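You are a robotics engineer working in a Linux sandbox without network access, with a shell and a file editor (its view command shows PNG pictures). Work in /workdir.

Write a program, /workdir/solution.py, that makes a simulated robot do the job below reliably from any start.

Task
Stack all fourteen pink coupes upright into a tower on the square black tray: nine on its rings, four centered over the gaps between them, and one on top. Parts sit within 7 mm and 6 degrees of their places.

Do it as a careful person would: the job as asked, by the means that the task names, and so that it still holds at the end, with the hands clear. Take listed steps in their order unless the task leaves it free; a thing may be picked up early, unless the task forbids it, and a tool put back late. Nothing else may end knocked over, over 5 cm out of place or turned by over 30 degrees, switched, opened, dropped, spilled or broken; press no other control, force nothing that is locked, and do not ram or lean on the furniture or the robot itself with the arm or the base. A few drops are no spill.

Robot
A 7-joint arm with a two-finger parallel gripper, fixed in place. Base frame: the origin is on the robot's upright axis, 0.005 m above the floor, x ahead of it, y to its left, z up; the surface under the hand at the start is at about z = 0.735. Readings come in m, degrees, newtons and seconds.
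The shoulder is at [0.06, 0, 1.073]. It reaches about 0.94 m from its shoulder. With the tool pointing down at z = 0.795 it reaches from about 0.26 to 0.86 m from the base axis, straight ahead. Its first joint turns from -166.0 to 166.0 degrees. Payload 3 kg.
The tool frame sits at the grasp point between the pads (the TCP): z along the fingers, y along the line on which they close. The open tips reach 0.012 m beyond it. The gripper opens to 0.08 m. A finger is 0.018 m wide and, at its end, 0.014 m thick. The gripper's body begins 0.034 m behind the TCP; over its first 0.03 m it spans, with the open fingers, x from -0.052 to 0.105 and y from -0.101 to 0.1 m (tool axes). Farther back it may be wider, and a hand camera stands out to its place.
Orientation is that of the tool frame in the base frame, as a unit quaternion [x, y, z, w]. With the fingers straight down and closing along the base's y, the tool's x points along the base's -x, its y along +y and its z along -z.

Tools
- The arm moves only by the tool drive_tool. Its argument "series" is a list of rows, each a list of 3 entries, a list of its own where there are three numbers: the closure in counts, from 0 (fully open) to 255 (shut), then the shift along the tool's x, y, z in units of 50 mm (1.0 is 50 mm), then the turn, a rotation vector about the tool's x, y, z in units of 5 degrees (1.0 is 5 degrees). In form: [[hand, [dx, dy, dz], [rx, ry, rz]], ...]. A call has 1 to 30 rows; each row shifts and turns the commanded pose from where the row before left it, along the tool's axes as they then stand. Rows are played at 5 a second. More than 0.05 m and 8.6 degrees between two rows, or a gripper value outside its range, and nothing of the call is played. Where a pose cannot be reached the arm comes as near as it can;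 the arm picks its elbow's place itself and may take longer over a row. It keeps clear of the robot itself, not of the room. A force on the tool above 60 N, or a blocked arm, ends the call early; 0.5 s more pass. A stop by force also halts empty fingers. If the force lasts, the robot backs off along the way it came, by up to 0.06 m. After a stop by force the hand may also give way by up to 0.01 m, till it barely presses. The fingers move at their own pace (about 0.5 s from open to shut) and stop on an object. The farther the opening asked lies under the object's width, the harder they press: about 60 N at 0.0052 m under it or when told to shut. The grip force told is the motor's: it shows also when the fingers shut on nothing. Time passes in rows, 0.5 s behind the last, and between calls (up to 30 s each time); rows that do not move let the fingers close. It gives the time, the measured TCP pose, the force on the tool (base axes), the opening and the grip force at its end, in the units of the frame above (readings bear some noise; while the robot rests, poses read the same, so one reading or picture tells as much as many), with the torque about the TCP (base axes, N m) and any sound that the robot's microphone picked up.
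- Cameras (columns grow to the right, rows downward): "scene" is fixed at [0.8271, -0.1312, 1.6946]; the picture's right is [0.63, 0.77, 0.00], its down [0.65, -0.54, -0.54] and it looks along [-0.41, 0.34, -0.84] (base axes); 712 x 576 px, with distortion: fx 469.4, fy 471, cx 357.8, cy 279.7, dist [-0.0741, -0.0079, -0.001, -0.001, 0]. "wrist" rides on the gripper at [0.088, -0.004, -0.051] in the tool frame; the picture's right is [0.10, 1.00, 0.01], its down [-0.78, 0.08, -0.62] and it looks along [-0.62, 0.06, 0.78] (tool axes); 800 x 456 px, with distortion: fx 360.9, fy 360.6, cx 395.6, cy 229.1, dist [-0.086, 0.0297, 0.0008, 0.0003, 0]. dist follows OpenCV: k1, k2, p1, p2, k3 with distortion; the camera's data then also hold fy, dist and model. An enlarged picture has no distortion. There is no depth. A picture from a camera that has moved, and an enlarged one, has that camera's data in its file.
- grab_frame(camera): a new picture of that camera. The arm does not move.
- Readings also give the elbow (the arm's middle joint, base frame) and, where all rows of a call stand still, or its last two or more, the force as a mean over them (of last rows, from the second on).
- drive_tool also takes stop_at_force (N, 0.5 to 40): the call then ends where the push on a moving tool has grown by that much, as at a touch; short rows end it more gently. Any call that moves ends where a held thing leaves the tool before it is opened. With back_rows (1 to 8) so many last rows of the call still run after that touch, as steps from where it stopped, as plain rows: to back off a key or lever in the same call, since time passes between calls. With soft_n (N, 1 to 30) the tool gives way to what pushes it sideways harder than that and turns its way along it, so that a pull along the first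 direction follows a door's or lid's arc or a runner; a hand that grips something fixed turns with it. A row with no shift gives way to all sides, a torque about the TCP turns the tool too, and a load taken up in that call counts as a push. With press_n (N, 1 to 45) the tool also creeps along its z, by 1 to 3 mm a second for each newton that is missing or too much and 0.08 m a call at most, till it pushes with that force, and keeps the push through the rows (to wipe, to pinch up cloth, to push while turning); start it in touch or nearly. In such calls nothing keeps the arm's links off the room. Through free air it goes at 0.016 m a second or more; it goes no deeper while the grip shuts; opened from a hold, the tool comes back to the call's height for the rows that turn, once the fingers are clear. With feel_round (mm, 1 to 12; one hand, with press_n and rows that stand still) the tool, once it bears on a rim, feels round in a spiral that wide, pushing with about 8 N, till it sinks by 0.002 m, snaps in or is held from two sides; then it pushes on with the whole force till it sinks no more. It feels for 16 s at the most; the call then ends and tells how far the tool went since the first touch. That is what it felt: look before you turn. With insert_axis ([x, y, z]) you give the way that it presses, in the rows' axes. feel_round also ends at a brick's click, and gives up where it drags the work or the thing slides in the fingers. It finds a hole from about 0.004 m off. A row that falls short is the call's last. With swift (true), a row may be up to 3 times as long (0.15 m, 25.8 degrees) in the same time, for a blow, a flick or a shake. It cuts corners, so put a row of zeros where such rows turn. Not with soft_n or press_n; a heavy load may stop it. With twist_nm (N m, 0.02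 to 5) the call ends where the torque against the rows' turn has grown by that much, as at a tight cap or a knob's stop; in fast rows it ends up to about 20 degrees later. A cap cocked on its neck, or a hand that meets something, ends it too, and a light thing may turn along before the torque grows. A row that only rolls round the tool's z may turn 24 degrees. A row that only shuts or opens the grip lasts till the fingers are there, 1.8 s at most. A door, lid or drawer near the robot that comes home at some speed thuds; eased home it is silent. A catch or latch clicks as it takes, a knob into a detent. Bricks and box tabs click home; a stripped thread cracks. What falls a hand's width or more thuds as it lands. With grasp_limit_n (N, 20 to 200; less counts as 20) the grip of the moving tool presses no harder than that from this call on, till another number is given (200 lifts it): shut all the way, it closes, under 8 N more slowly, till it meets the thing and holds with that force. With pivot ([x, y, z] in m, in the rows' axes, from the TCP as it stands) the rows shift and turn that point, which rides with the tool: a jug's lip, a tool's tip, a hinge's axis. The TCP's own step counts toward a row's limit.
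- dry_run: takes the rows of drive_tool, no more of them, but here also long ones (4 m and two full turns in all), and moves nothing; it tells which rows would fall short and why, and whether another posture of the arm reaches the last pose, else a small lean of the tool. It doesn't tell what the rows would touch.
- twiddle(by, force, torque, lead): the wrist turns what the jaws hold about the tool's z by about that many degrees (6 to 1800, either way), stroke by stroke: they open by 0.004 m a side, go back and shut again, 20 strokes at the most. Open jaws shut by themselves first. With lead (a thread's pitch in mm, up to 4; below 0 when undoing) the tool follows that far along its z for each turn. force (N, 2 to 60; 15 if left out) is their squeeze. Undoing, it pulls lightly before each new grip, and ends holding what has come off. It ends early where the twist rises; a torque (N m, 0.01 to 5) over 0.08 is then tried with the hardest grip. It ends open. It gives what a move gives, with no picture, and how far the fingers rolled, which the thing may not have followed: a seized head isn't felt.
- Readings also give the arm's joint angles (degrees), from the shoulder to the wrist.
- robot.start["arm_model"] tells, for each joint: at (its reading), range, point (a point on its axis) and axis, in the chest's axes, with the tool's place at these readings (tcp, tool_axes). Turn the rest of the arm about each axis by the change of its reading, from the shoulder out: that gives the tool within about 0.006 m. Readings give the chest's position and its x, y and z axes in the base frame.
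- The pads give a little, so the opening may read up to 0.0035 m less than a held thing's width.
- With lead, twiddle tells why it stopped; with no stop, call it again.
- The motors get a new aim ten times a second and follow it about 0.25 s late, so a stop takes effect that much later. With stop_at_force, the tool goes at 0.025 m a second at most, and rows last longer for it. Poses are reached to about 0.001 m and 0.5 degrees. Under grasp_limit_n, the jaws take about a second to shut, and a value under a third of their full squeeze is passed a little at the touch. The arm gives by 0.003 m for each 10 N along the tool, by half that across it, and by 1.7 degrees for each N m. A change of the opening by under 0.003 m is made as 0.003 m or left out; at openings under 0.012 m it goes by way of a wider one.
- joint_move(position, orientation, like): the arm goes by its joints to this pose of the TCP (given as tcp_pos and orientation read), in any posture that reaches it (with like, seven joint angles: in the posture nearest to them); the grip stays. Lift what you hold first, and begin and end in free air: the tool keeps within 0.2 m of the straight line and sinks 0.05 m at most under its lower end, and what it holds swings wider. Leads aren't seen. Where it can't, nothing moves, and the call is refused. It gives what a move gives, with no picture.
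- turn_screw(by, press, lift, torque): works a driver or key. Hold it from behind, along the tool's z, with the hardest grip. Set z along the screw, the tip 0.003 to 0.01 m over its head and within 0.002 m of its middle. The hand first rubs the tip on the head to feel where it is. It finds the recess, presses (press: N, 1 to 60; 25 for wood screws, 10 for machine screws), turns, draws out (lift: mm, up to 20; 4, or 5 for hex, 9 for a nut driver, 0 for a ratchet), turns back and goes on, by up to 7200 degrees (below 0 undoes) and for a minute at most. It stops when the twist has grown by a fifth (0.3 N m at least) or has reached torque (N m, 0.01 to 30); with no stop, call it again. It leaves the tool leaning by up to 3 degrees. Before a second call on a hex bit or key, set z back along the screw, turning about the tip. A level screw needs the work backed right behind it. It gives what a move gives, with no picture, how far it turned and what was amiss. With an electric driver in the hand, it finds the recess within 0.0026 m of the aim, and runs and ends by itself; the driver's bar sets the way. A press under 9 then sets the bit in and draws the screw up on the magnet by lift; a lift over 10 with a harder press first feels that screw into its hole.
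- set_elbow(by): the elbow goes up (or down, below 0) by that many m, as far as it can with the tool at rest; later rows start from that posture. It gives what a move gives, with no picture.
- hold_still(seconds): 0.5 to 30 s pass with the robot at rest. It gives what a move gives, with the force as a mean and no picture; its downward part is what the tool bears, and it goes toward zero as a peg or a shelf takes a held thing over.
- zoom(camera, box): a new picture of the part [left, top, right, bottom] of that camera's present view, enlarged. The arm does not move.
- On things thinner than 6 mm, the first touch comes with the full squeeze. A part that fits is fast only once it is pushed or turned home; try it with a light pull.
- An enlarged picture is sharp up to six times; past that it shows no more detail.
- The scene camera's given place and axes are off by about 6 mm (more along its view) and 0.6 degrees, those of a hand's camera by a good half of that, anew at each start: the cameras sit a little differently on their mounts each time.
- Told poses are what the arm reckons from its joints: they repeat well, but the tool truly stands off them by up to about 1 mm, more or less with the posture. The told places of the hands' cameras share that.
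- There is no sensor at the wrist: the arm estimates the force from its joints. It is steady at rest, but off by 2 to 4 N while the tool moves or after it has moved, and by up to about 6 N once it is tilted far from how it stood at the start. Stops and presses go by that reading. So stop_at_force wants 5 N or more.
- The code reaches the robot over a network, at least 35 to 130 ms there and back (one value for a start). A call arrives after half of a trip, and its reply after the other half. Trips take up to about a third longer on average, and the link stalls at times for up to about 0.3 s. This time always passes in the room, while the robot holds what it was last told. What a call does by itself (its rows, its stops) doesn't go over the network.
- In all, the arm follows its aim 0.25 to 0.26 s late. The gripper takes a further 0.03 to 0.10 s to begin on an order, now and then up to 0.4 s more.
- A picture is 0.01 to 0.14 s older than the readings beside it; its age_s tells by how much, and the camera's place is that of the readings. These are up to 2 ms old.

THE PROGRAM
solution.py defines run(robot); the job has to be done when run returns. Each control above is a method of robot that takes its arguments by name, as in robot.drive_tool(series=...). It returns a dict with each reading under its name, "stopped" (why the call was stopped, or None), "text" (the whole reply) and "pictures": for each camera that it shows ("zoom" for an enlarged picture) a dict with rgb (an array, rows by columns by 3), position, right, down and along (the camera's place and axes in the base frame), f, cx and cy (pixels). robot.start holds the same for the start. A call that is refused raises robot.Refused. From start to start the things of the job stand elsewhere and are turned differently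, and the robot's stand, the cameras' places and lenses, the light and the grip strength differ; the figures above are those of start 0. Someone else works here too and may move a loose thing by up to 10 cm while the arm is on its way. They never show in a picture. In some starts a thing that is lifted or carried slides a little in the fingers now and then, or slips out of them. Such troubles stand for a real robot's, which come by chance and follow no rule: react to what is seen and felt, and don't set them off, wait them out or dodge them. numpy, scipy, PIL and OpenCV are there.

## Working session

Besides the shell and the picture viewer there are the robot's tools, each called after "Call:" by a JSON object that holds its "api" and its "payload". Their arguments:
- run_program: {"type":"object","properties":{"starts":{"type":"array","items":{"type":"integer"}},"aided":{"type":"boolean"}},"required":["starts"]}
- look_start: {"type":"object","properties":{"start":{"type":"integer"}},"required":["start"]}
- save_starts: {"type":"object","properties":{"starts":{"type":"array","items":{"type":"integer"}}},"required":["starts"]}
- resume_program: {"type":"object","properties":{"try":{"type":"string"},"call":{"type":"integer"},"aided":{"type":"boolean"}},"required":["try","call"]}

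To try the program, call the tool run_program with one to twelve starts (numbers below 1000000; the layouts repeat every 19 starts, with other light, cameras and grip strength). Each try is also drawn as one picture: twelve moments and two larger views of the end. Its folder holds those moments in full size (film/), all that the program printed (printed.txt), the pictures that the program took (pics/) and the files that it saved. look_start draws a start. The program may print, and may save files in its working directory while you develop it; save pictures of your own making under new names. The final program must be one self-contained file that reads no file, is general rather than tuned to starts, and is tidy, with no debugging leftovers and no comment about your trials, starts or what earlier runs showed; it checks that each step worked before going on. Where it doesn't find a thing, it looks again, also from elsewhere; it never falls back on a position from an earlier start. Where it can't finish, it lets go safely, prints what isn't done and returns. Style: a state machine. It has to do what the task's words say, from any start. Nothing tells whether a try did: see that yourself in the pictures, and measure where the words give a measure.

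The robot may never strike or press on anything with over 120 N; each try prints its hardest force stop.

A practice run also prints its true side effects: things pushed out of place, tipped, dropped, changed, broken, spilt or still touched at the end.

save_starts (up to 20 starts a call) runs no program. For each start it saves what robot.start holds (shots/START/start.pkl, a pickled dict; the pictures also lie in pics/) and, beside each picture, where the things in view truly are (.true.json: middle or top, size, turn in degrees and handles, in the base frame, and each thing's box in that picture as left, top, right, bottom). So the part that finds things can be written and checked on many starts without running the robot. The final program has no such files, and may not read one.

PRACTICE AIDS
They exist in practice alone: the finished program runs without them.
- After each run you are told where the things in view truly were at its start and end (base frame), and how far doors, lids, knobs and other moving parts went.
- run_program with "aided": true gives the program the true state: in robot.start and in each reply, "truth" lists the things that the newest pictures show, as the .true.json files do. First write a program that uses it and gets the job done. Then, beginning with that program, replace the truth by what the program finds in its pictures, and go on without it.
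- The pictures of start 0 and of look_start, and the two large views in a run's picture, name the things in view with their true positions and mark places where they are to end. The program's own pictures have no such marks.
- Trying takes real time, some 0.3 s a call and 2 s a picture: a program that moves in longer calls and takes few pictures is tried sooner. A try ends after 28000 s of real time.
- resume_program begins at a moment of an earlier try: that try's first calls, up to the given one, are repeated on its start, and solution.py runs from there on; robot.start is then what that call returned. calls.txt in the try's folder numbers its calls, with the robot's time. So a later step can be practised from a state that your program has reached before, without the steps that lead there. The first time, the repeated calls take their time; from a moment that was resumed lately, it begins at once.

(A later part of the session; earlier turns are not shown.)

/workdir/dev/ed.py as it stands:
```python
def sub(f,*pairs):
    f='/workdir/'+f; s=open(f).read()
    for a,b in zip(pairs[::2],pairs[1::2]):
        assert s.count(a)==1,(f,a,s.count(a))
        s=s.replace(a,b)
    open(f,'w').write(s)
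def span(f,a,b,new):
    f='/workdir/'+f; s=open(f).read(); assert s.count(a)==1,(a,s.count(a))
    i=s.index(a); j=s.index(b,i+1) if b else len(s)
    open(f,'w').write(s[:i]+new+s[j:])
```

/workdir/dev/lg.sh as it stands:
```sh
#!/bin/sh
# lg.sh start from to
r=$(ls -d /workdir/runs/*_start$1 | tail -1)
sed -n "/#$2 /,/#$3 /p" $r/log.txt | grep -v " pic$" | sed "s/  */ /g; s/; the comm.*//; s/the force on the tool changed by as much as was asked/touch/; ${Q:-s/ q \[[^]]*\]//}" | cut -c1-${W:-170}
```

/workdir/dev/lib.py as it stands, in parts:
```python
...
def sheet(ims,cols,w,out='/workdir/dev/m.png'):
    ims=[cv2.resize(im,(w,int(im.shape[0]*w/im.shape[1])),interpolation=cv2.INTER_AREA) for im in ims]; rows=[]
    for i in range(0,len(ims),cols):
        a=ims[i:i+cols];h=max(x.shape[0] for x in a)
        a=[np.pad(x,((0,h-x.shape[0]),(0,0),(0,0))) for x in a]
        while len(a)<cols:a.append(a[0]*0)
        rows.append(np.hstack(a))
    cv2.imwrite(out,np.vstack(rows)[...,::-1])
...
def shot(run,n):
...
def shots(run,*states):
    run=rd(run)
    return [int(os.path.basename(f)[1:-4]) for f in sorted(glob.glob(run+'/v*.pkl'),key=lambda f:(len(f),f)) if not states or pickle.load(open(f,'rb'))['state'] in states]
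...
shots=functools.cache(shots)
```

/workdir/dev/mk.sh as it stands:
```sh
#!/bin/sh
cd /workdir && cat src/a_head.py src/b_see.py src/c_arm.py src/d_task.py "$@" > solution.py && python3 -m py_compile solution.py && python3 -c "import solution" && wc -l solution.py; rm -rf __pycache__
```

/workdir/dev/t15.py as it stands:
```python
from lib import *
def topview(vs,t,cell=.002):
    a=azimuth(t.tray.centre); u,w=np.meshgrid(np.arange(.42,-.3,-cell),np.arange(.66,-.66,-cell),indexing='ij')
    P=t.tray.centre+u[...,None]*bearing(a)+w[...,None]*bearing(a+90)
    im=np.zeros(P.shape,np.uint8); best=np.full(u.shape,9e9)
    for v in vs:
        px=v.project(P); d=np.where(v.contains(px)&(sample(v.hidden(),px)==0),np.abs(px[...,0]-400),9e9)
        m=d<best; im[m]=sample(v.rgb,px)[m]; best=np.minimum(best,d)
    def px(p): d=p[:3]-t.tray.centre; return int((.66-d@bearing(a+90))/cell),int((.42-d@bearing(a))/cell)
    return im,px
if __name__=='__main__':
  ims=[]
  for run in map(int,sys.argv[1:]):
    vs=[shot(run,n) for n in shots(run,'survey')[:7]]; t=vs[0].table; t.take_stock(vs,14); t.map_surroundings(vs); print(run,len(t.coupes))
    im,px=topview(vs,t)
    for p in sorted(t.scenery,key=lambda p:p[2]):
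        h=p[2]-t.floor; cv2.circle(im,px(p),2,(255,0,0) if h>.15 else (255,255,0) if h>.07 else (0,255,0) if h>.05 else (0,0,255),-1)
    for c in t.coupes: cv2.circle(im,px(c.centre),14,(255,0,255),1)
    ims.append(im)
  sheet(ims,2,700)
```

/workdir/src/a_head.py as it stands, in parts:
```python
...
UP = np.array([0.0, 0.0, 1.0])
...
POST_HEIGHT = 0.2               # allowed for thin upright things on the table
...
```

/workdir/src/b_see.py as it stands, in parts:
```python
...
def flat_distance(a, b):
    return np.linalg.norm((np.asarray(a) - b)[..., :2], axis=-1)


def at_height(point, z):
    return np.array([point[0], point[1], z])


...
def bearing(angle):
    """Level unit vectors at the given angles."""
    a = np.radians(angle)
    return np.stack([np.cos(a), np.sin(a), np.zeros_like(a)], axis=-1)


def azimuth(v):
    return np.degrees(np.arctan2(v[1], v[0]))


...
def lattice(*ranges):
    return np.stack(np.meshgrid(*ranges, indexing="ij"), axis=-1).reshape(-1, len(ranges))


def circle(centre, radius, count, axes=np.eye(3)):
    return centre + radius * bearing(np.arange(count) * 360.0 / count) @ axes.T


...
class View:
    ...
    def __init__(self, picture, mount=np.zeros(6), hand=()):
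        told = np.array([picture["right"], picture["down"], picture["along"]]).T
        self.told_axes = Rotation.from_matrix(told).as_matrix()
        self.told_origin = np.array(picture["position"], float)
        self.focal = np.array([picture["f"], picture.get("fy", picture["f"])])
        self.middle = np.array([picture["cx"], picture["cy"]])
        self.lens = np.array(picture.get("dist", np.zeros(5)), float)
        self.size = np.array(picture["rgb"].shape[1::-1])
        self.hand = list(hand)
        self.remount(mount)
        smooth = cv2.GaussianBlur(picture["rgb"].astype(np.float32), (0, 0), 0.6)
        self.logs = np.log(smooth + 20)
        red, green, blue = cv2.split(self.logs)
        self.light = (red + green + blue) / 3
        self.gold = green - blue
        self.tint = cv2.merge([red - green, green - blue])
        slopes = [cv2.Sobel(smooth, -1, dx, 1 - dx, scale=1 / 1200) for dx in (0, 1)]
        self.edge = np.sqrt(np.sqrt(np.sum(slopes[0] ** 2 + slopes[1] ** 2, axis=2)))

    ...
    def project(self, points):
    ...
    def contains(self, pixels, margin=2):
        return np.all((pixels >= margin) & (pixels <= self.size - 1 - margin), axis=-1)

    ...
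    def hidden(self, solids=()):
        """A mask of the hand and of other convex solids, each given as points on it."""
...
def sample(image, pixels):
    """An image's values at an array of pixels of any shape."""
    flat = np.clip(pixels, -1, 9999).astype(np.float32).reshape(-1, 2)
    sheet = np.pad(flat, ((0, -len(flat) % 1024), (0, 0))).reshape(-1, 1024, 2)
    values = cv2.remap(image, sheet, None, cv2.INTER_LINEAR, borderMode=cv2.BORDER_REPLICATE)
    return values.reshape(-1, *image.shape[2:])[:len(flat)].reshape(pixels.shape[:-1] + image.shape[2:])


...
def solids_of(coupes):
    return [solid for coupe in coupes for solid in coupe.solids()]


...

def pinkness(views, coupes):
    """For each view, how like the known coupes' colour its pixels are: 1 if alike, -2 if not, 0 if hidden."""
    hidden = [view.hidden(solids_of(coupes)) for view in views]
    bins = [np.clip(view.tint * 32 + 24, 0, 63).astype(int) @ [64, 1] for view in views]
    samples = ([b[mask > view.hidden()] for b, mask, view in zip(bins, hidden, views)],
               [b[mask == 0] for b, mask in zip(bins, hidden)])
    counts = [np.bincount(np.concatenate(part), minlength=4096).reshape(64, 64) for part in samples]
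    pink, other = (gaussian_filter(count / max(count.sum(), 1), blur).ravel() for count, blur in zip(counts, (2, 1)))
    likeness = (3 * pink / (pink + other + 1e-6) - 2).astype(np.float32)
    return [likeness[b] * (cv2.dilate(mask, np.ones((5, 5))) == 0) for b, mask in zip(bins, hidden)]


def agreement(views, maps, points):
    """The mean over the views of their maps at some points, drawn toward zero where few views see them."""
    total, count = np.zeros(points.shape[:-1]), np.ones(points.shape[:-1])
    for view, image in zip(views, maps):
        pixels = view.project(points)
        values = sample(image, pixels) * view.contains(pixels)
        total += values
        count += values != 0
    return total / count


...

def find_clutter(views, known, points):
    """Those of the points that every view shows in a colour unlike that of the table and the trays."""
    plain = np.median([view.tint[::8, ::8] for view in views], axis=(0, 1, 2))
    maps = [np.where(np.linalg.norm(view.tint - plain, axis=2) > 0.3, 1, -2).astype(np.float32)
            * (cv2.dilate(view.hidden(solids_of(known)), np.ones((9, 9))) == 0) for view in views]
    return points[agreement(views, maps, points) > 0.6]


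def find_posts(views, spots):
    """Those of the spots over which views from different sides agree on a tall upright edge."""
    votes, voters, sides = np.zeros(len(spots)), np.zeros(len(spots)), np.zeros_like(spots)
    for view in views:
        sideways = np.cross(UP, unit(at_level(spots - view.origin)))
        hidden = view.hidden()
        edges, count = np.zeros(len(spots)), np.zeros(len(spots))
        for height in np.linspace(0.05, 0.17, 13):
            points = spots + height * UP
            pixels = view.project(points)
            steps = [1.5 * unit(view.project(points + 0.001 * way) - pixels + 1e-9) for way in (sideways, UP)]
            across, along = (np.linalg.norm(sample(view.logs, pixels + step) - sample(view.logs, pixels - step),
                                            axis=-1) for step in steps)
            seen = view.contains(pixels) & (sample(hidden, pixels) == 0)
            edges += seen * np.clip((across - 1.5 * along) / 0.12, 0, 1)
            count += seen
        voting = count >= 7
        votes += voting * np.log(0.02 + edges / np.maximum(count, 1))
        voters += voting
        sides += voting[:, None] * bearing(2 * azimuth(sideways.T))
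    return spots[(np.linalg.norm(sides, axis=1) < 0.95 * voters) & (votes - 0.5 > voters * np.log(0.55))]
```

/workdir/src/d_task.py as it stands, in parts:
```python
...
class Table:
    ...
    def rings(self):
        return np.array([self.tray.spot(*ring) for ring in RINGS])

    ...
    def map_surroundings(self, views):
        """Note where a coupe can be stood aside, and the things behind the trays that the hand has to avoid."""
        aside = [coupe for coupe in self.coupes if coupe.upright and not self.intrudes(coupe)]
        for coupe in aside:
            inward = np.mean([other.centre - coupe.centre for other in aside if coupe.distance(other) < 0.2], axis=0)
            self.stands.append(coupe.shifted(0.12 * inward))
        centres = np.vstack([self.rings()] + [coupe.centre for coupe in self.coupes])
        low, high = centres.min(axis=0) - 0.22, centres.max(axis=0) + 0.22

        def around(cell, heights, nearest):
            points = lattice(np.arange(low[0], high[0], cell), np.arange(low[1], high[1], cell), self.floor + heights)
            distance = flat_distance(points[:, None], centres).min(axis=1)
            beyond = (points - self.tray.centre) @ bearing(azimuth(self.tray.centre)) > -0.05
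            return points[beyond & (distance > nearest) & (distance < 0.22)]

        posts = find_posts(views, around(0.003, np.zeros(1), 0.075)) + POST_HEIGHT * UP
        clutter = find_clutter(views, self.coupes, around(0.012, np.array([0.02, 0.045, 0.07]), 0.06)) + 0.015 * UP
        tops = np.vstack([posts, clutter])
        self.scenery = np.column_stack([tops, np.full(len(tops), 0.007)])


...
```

View /workdir/dev/m.png

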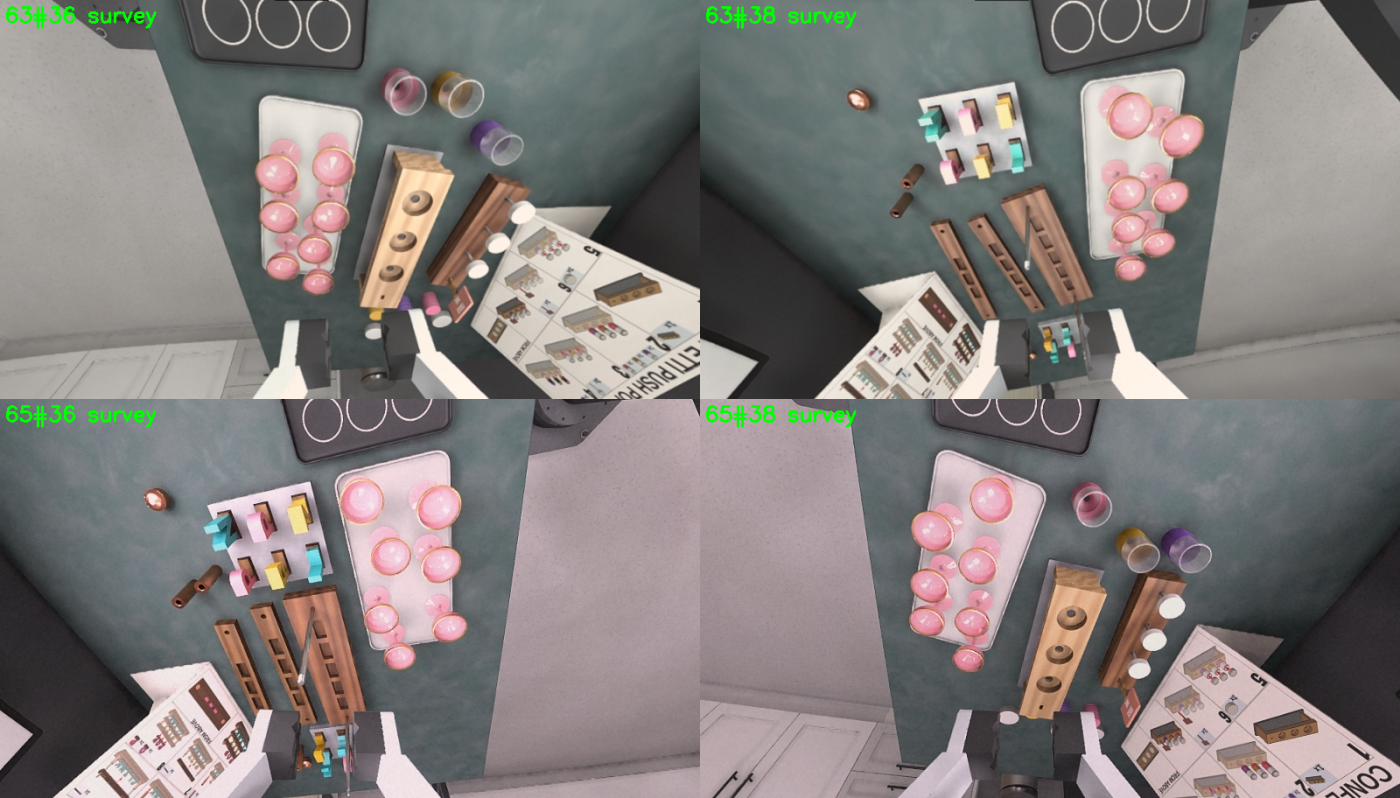

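```bash
cd /workdir/dev; export OMP_NUM_THREADS=1; sed -i "s/shots(run,'survey')\[:7\]\]; t=vs\[0\].table; t.take_stock(vs,14)/shots(run,'survey')[:9]]; t=vs[0].table; t.take_stock(vs[:7],14)/" t15.py; time python3 t15.py 63 65 54 62; ./lg.sh 62 100 110 | cut -c1-200
```

```text
63 14
65 14
54 14
62 14
 HOLD [ 0.7 -1.4 -5.5] [ 0.5 -0.3] 0.84
 #101 drive t172 [439.4 310.5 848.6] F [-0.1, -0.6, 0.5] op 0.0588 16.9 
 #102 drive t176 [439.2 310.8 823.4] F [-0.5, -0.1, 2.2] op 0.0588 17.2 stopped in row 15: touch
RELEASE
 #103 drive t177 [439.3 310.8 823.4] F [-0.3, 0.0, 1.7] op 0.0679 0.1 
 TRUE tasting coupe [0.439, 0.311, 0.789] 0
 #104 drive t178 [439.1 310.8 820.8] F [0.1, -0.3, 1.9] op 0.0679 0.0 
 #105 drive t180 [439.8 310.8 842.5] F [0.8, 0.8, -0.2] op 0.0679 0.1 
 fit [438.7 309.2 827.8] t0 s0.79 d [-0.5 0.2 0. ]
 fit [435.2 308.9 848.1] t0 s0.23 d [-4. -0.1 0.3]
CHOOSE
 seating cpu 0.0 ('[349.8 304.2 827.8] t0 s0.00', (-1, 0, 0), 'slant 0 twist -1 lean 0')
 next_pick cpu 0.1 ('[545.7 161.4 827.8] t0 s0.65', None, 'slant 0 twist 57 lean 0')
APPROACH
 #107 drive t184 [544.9 160.3 902.7] F [0.4, 0.1, 0.5] op 0.072 0.0 
 fit [545.4 163.3 827.8] t0 s0.76 d [-0.3 1.9 0. ]
 CONTRADICTED
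RECOVER
 #109 drive t185 [545. 160.3 902.7] F [0.3, 0.1, 0.6] op 0.0689 0.0 
SURVEY
 #110 drive t188 [ 544.6 161.3 1120.4] F [0.0, -0.4, 1.0] op 0.0689 0.1 
real	0m23.123s
user	0m20.564s
sys	0m0.734s
```

View /workdir/dev/m.png

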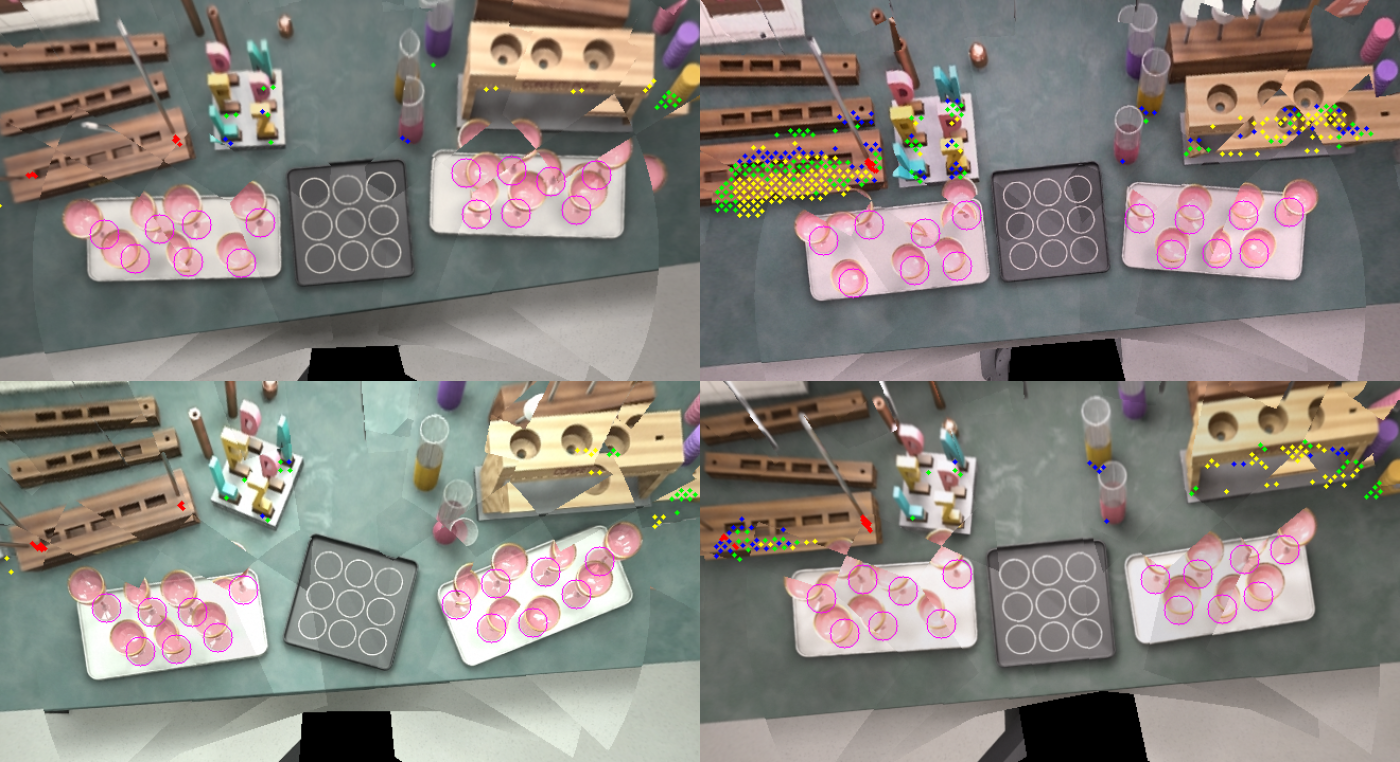

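```bash
cd /workdir/dev; export OMP_NUM_THREADS=1; cat > t32.py <<'E'
from lib import *
ims=[]
for run in map(int,sys.argv[1:]):
    vs=[shot(run,n) for n in shots(run,'survey')[:9]]; t=vs[8].table
    centres=np.vstack([t.rings()]+[at_height(c.centre,t.floor) for c in t.coupes])
    ahead=bearing(azimuth(t.tray.centre))
    bare=np.vstack([circle(c-b*ahead,0.03,24) for c in centres for b in (0,0.03,0.06)])
    hid=[cv2.dilate(v.hidden(solids_of(t.coupes)),np.ones((9,9))) for v in vs]
    S=[]
    for v,h in zip(vs,hid):
        px=v.project(bare); S.append(sample(v.tint,px)[v.contains(px)&(sample(h,px)==0)])
    S=np.vstack(S); b=lambda x:np.clip(x*32+24,0,63).astype(int)@[64,1]
    H=gaussian_filter(np.bincount(b(S),minlength=4096).reshape(64,64)/len(S),1).ravel()
    for k in (1,5,7,8):
        v=vs[k]; im=v.rgb.copy(); p=H[b(v.tint)]; im[p<1e-3]=im[p<1e-3]//2+np.uint8([0,0,127]); im[p<1e-4]=v.rgb[p<1e-4]//2+np.uint8([127,0,0]); im[hid[k]>0]=0; ims.append(im)
sheet(ims,4,420)
E
python3 t32.py 63 65 54 62
```

```text
(no output)
```

View /workdir/dev/m.png

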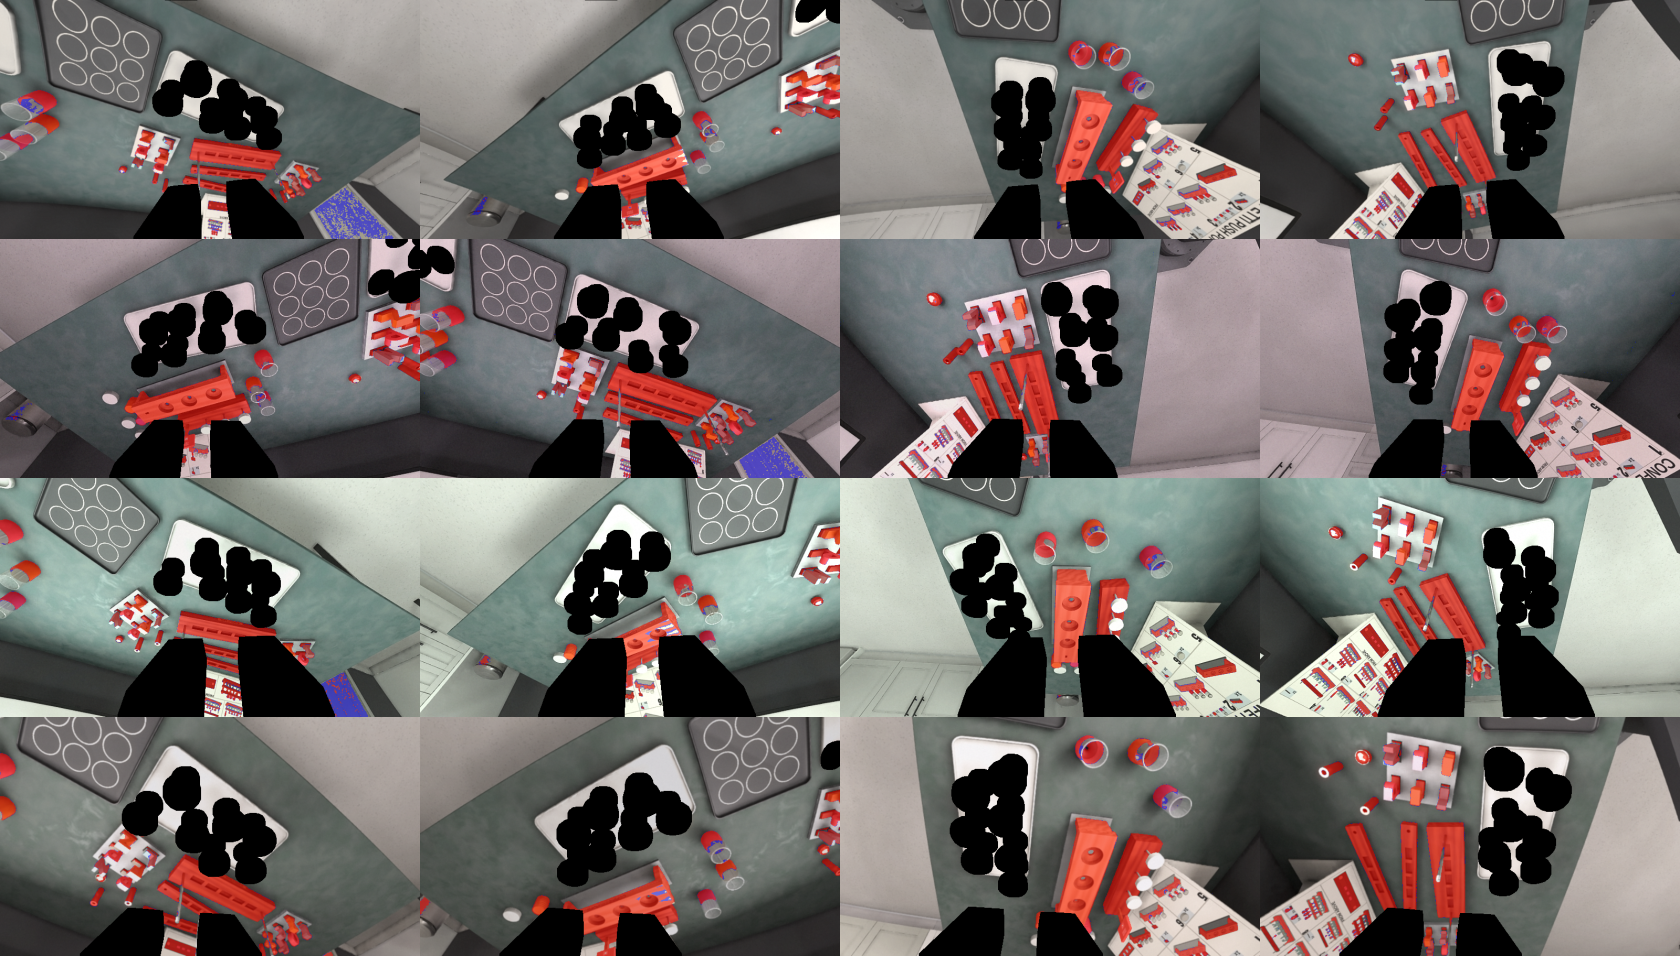

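```bash
cd /workdir/dev; export OMP_NUM_THREADS=1; cat ed.py; cat > e1.py <<'E'
from ed import *
span('b_see','def find_clutter','def find_posts','''def find_clutter(views, known, bare, points):
    """Those of the points that every view shows in a colour unlike any at the bare spots of the surface."""
    clear = [cv2.dilate(view.hidden(solids_of(known)), np.ones((9, 9))) == 0 for view in views]
    plain = palette([sample(view.tint, view.project(bare))[sample(np.float32(mask), view.project(bare)) == 1]
                     for view, mask in zip(views, clear)], 1)
    maps = [np.float32(np.where(plain[tint_bins(view.tint)] < 5e-4, 1, -2) * mask) for view, mask in zip(views, clear)]
    return points[agreement(views, maps, points) > 0.6]


''')
E

```

```text
def sub(f,*pairs):
    f='/workdir/'+f; s=open(f).read()
    for a,b in zip(pairs[::2],pairs[1::2]):
        assert s.count(a)==1,(f,a,s.count(a))
        s=s.replace(a,b)
    open(f,'w').write(s)
def span(f,a,b,new):
    f='/workdir/'+f; s=open(f).read(); assert s.count(a)==1,(a,s.count(a))
    i=s.index(a); j=s.index(b,i+1) if b else len(s)
    open(f,'w').write(s[:i]+new+s[j:])
```

```bash
cd /workdir/dev; export OMP_NUM_THREADS=1; cp -r ../src src_023; cat > e1.py <<'E'
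from ed import *
B='src/b_see.py'
sub(B,"self.tint = cv2.merge([red - green, green - blue])","self.tint = np.clip(32 * cv2.merge([red - green, self.gold]) + 24, 0, 63).astype(int) @ [64, 1]")
span(B,'def pinkness','def agreement','''def palette(views, masks, blur=1):
    """How common each tint is in the masked parts of the views."""
    count = np.bincount(np.concatenate([view.tint[mask] for view, mask in zip(views, masks)]), minlength=4096)
    return gaussian_filter(count.reshape(64, 64) / max(count.sum(), 1), blur).ravel()


def rated(views, ratings, hidden):
    """For each view, a map of the rating of each pixel's tint, with 0 in and next to the hidden parts."""
    return [np.float32(ratings)[view.tint] * (cv2.dilate(mask, np.ones((5, 5))) == 0)
            for view, mask in zip(views, hidden)]


def pinkness(views, coupes):
    """For each view, how like the known coupes' colour its pixels are: 1 if alike, -2 if not."""
    hidden = [view.hidden(solids_of(coupes)) for view in views]
    pink = palette(views, [mask > view.hidden() for view, mask in zip(views, hidden)], blur=2)
    other = palette(views, [mask == 0 for mask in hidden])
    return rated(views, 3 * pink / (pink + other + 1e-6) - 2, hidden)


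''')
span(B,'def find_clutter','def find_posts','''def find_clutter(views, known, bare, points):
    """Those of the points that every view shows in a colour unlike any on the bare patches of the surface."""
    hidden = [cv2.dilate(view.hidden(solids_of(known)), np.ones((7, 7))) for view in views]
    plain = palette(views, [view.hidden(bare) > mask for view, mask in zip(views, hidden)])
    return points[agreement(views, rated(views, np.where(plain < 5e-4, 1, -2), hidden), points) > 0.7]


''')
sub('src/d_task.py','''        clutter = find_clutter(views, self.coupes, around(0.012, np.array([0.02, 0.045, 0.07]), 0.06)) + 0.015 * UP
''','''        bare = [circle(at_height(centre - 0.03 * ahead, self.floor), 0.055, 12) for centre in centres]
        clutter = find_clutter(views, self.coupes, bare, around(0.012, np.arange(0.02, 0.15, 0.015), 0.05)) + 0.01 * UP
''','''        low, high = centres''','''        ahead = bearing(azimuth(self.tray.centre))
        low, high = centres''','''@ bearing(azimuth(self.tray.centre)) > -0.05''','''@ ahead > -0.05''')
E
python3 e1.py; sed -i 's/(255,0,0) if h>.15 else (255,255,0) if h>.07 else (0,255,0) if h>.05 else (0,0,255)/(255,0,0) if h>.19 else (255,255,255) if h>.13 else (255,128,0) if h>.095 else (255,255,0) if h>.07 else (0,255,0) if h>.05 else (0,0,255)/' t15.py; sed -i 's/print(run,len(t.coupes))/print(run,len(t.coupes),len(t.scenery))/' t15.py; time python3 t15.py 63 65 54 62
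```

```text
63 14 2198
65 14 2857
54 14 2089
62 14 1843
real	0m20.930s
user	0m19.462s
sys	0m0.550s
```

View /workdir/dev/m.png

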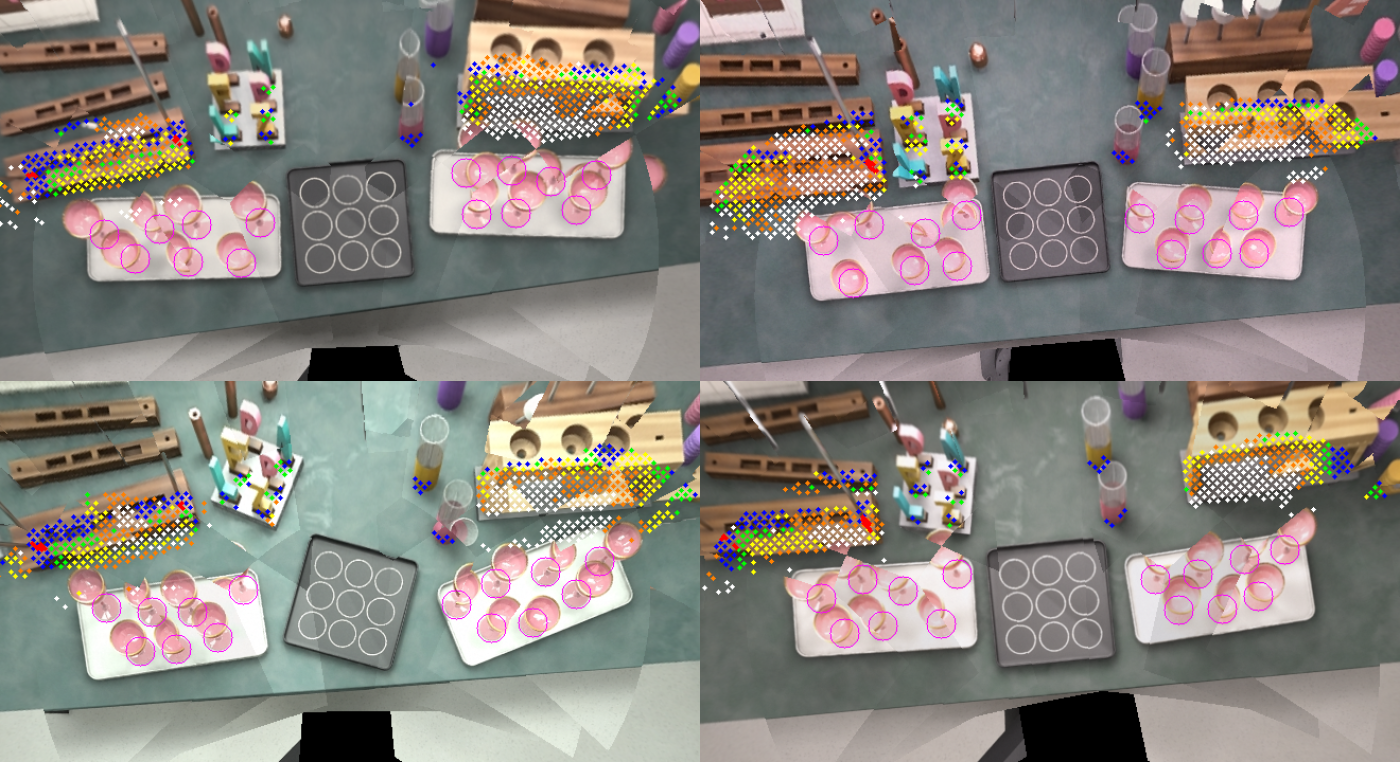

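```bash
cd /workdir/dev; export OMP_NUM_THREADS=1; cat > e1.py <<'E'
from ed import *
B='src/b_see.py'
span(B,'def find_clutter','def find_posts','''def find_clutter(views, known, bare, spots):
    """The highest point over each spot that all views show in a colour unlike that of the bare patches."""
    coupes = [cv2.dilate(view.hidden(solids_of(known)), np.ones((7, 7))) for view in views]
    plain = palette(views, [view.hidden(bare) > mask for view, mask in zip(views, coupes)])
    behind = rated(views, np.where(plain < 5e-4, 1, -2), coupes)
    above = [np.where(mask > view.hidden(), np.float32(-2), image) for view, mask, image in zip(views, coupes, behind)]
    tops = spots.copy()
    for height in np.arange(0.02, 0.15, 0.01):
        points = spots + height * UP
        filled = agreement(views, above if height > 0.06 else behind, points) > 0.7
        tops[filled] = points[filled]
    return tops[tops[:, 2] > spots[:, 2]]


''')
span('src/d_task.py','        def around(cell','        tops = np.vstack([posts','''        def around(cell, nearest):
            spots = lattice(np.arange(low[0], high[0], cell), np.arange(low[1], high[1], cell), [self.floor])
            distance = flat_distance(spots[:, None], centres).min(axis=1)
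            return spots[((spots - self.tray.centre) @ ahead > -0.05) & (distance > nearest) & (distance < 0.22)]

        bare = [circle(at_height(centre - 0.03 * ahead, self.floor), 0.055, 12) for centre in centres]
        clutter = find_clutter(views, self.coupes, bare, around(0.01, 0.05)) + 0.01 * UP
        posts = find_posts(views, around(0.003, 0.075)) + POST_HEIGHT * UP
''')
E
python3 e1.py; time python3 t15.py 63 65 54 62
```

```text
63 14 951
65 14 1004
54 14 893
62 14 736
real	0m21.228s
user	0m20.368s
sys	0m0.547s
```

View /workdir/dev/m.png

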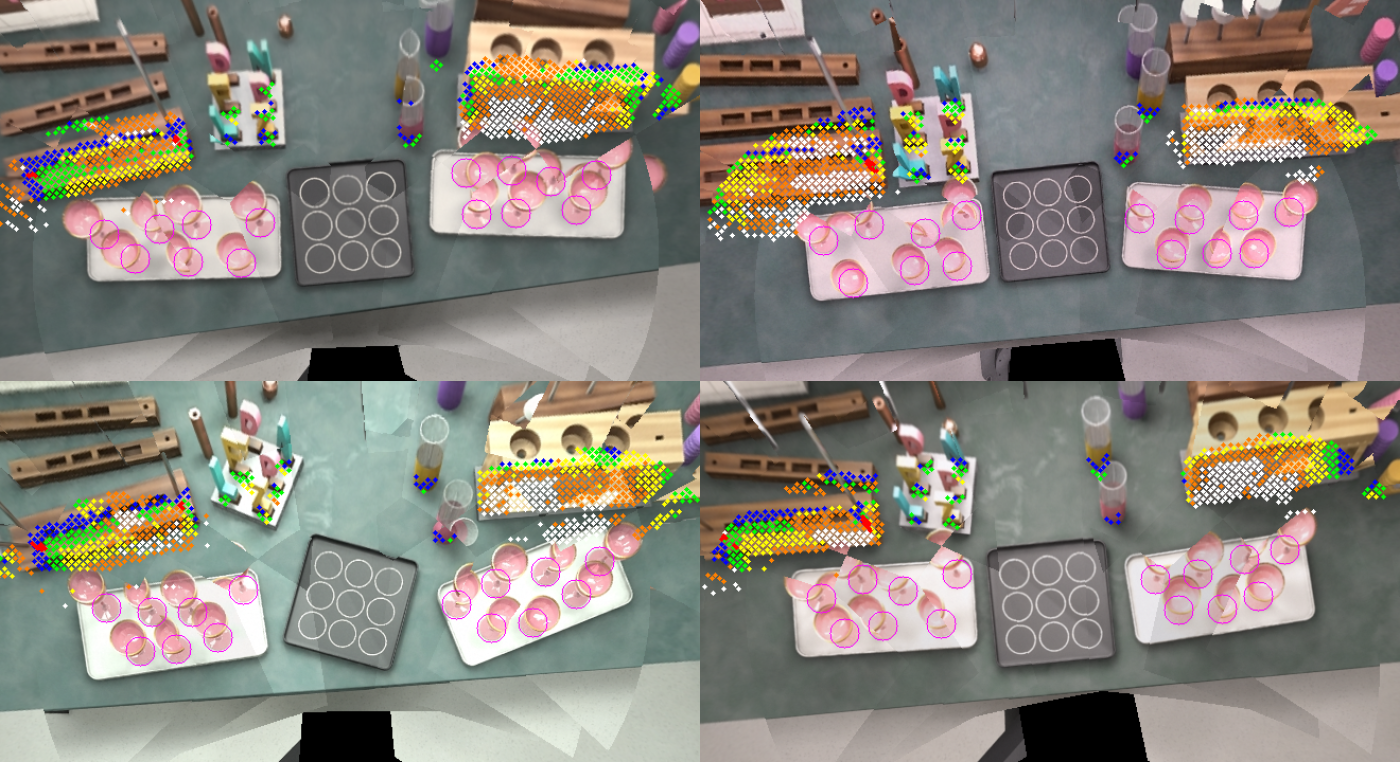

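```bash
cd /workdir/dev; export OMP_NUM_THREADS=1; cat > e1.py <<'E'
from ed import *
B='src/b_see.py'
span(B,'def find_clutter','def find_posts','''def find_clutter(views, known, bare, spots):
    """The tops of things that stand on the spots, told by a colour unlike that of the bare patches."""
    hidden = [cv2.dilate(view.hidden(solids_of(known)), np.ones((7, 7))) for view in views]
    plain = palette(views, [view.hidden(bare) > mask for view, mask in zip(views, hidden)])
    maps = rated(views, np.where(plain < 5e-4, 1, -2), hidden)
    feet = spots[np.any([agreement([view], [image], spots + 0.01 * UP) > 0 for view, image in zip(views, maps)], axis=0)]
    heights = np.arange(0.02, 0.15, 0.01)[:, None]
    filled = agreement(views, maps, feet + heights[..., None] * UP) > 0.7
    return (feet + np.max(heights * filled, axis=0)[:, None] * UP)[filled.any(axis=0)]


''')
E
python3 e1.py; time python3 t15.py 63 65 54 62
```

```text
63 14 772
65 14 803
54 14 711
62 14 623
real	0m21.584s
user	0m20.892s
sys	0m0.591s
```

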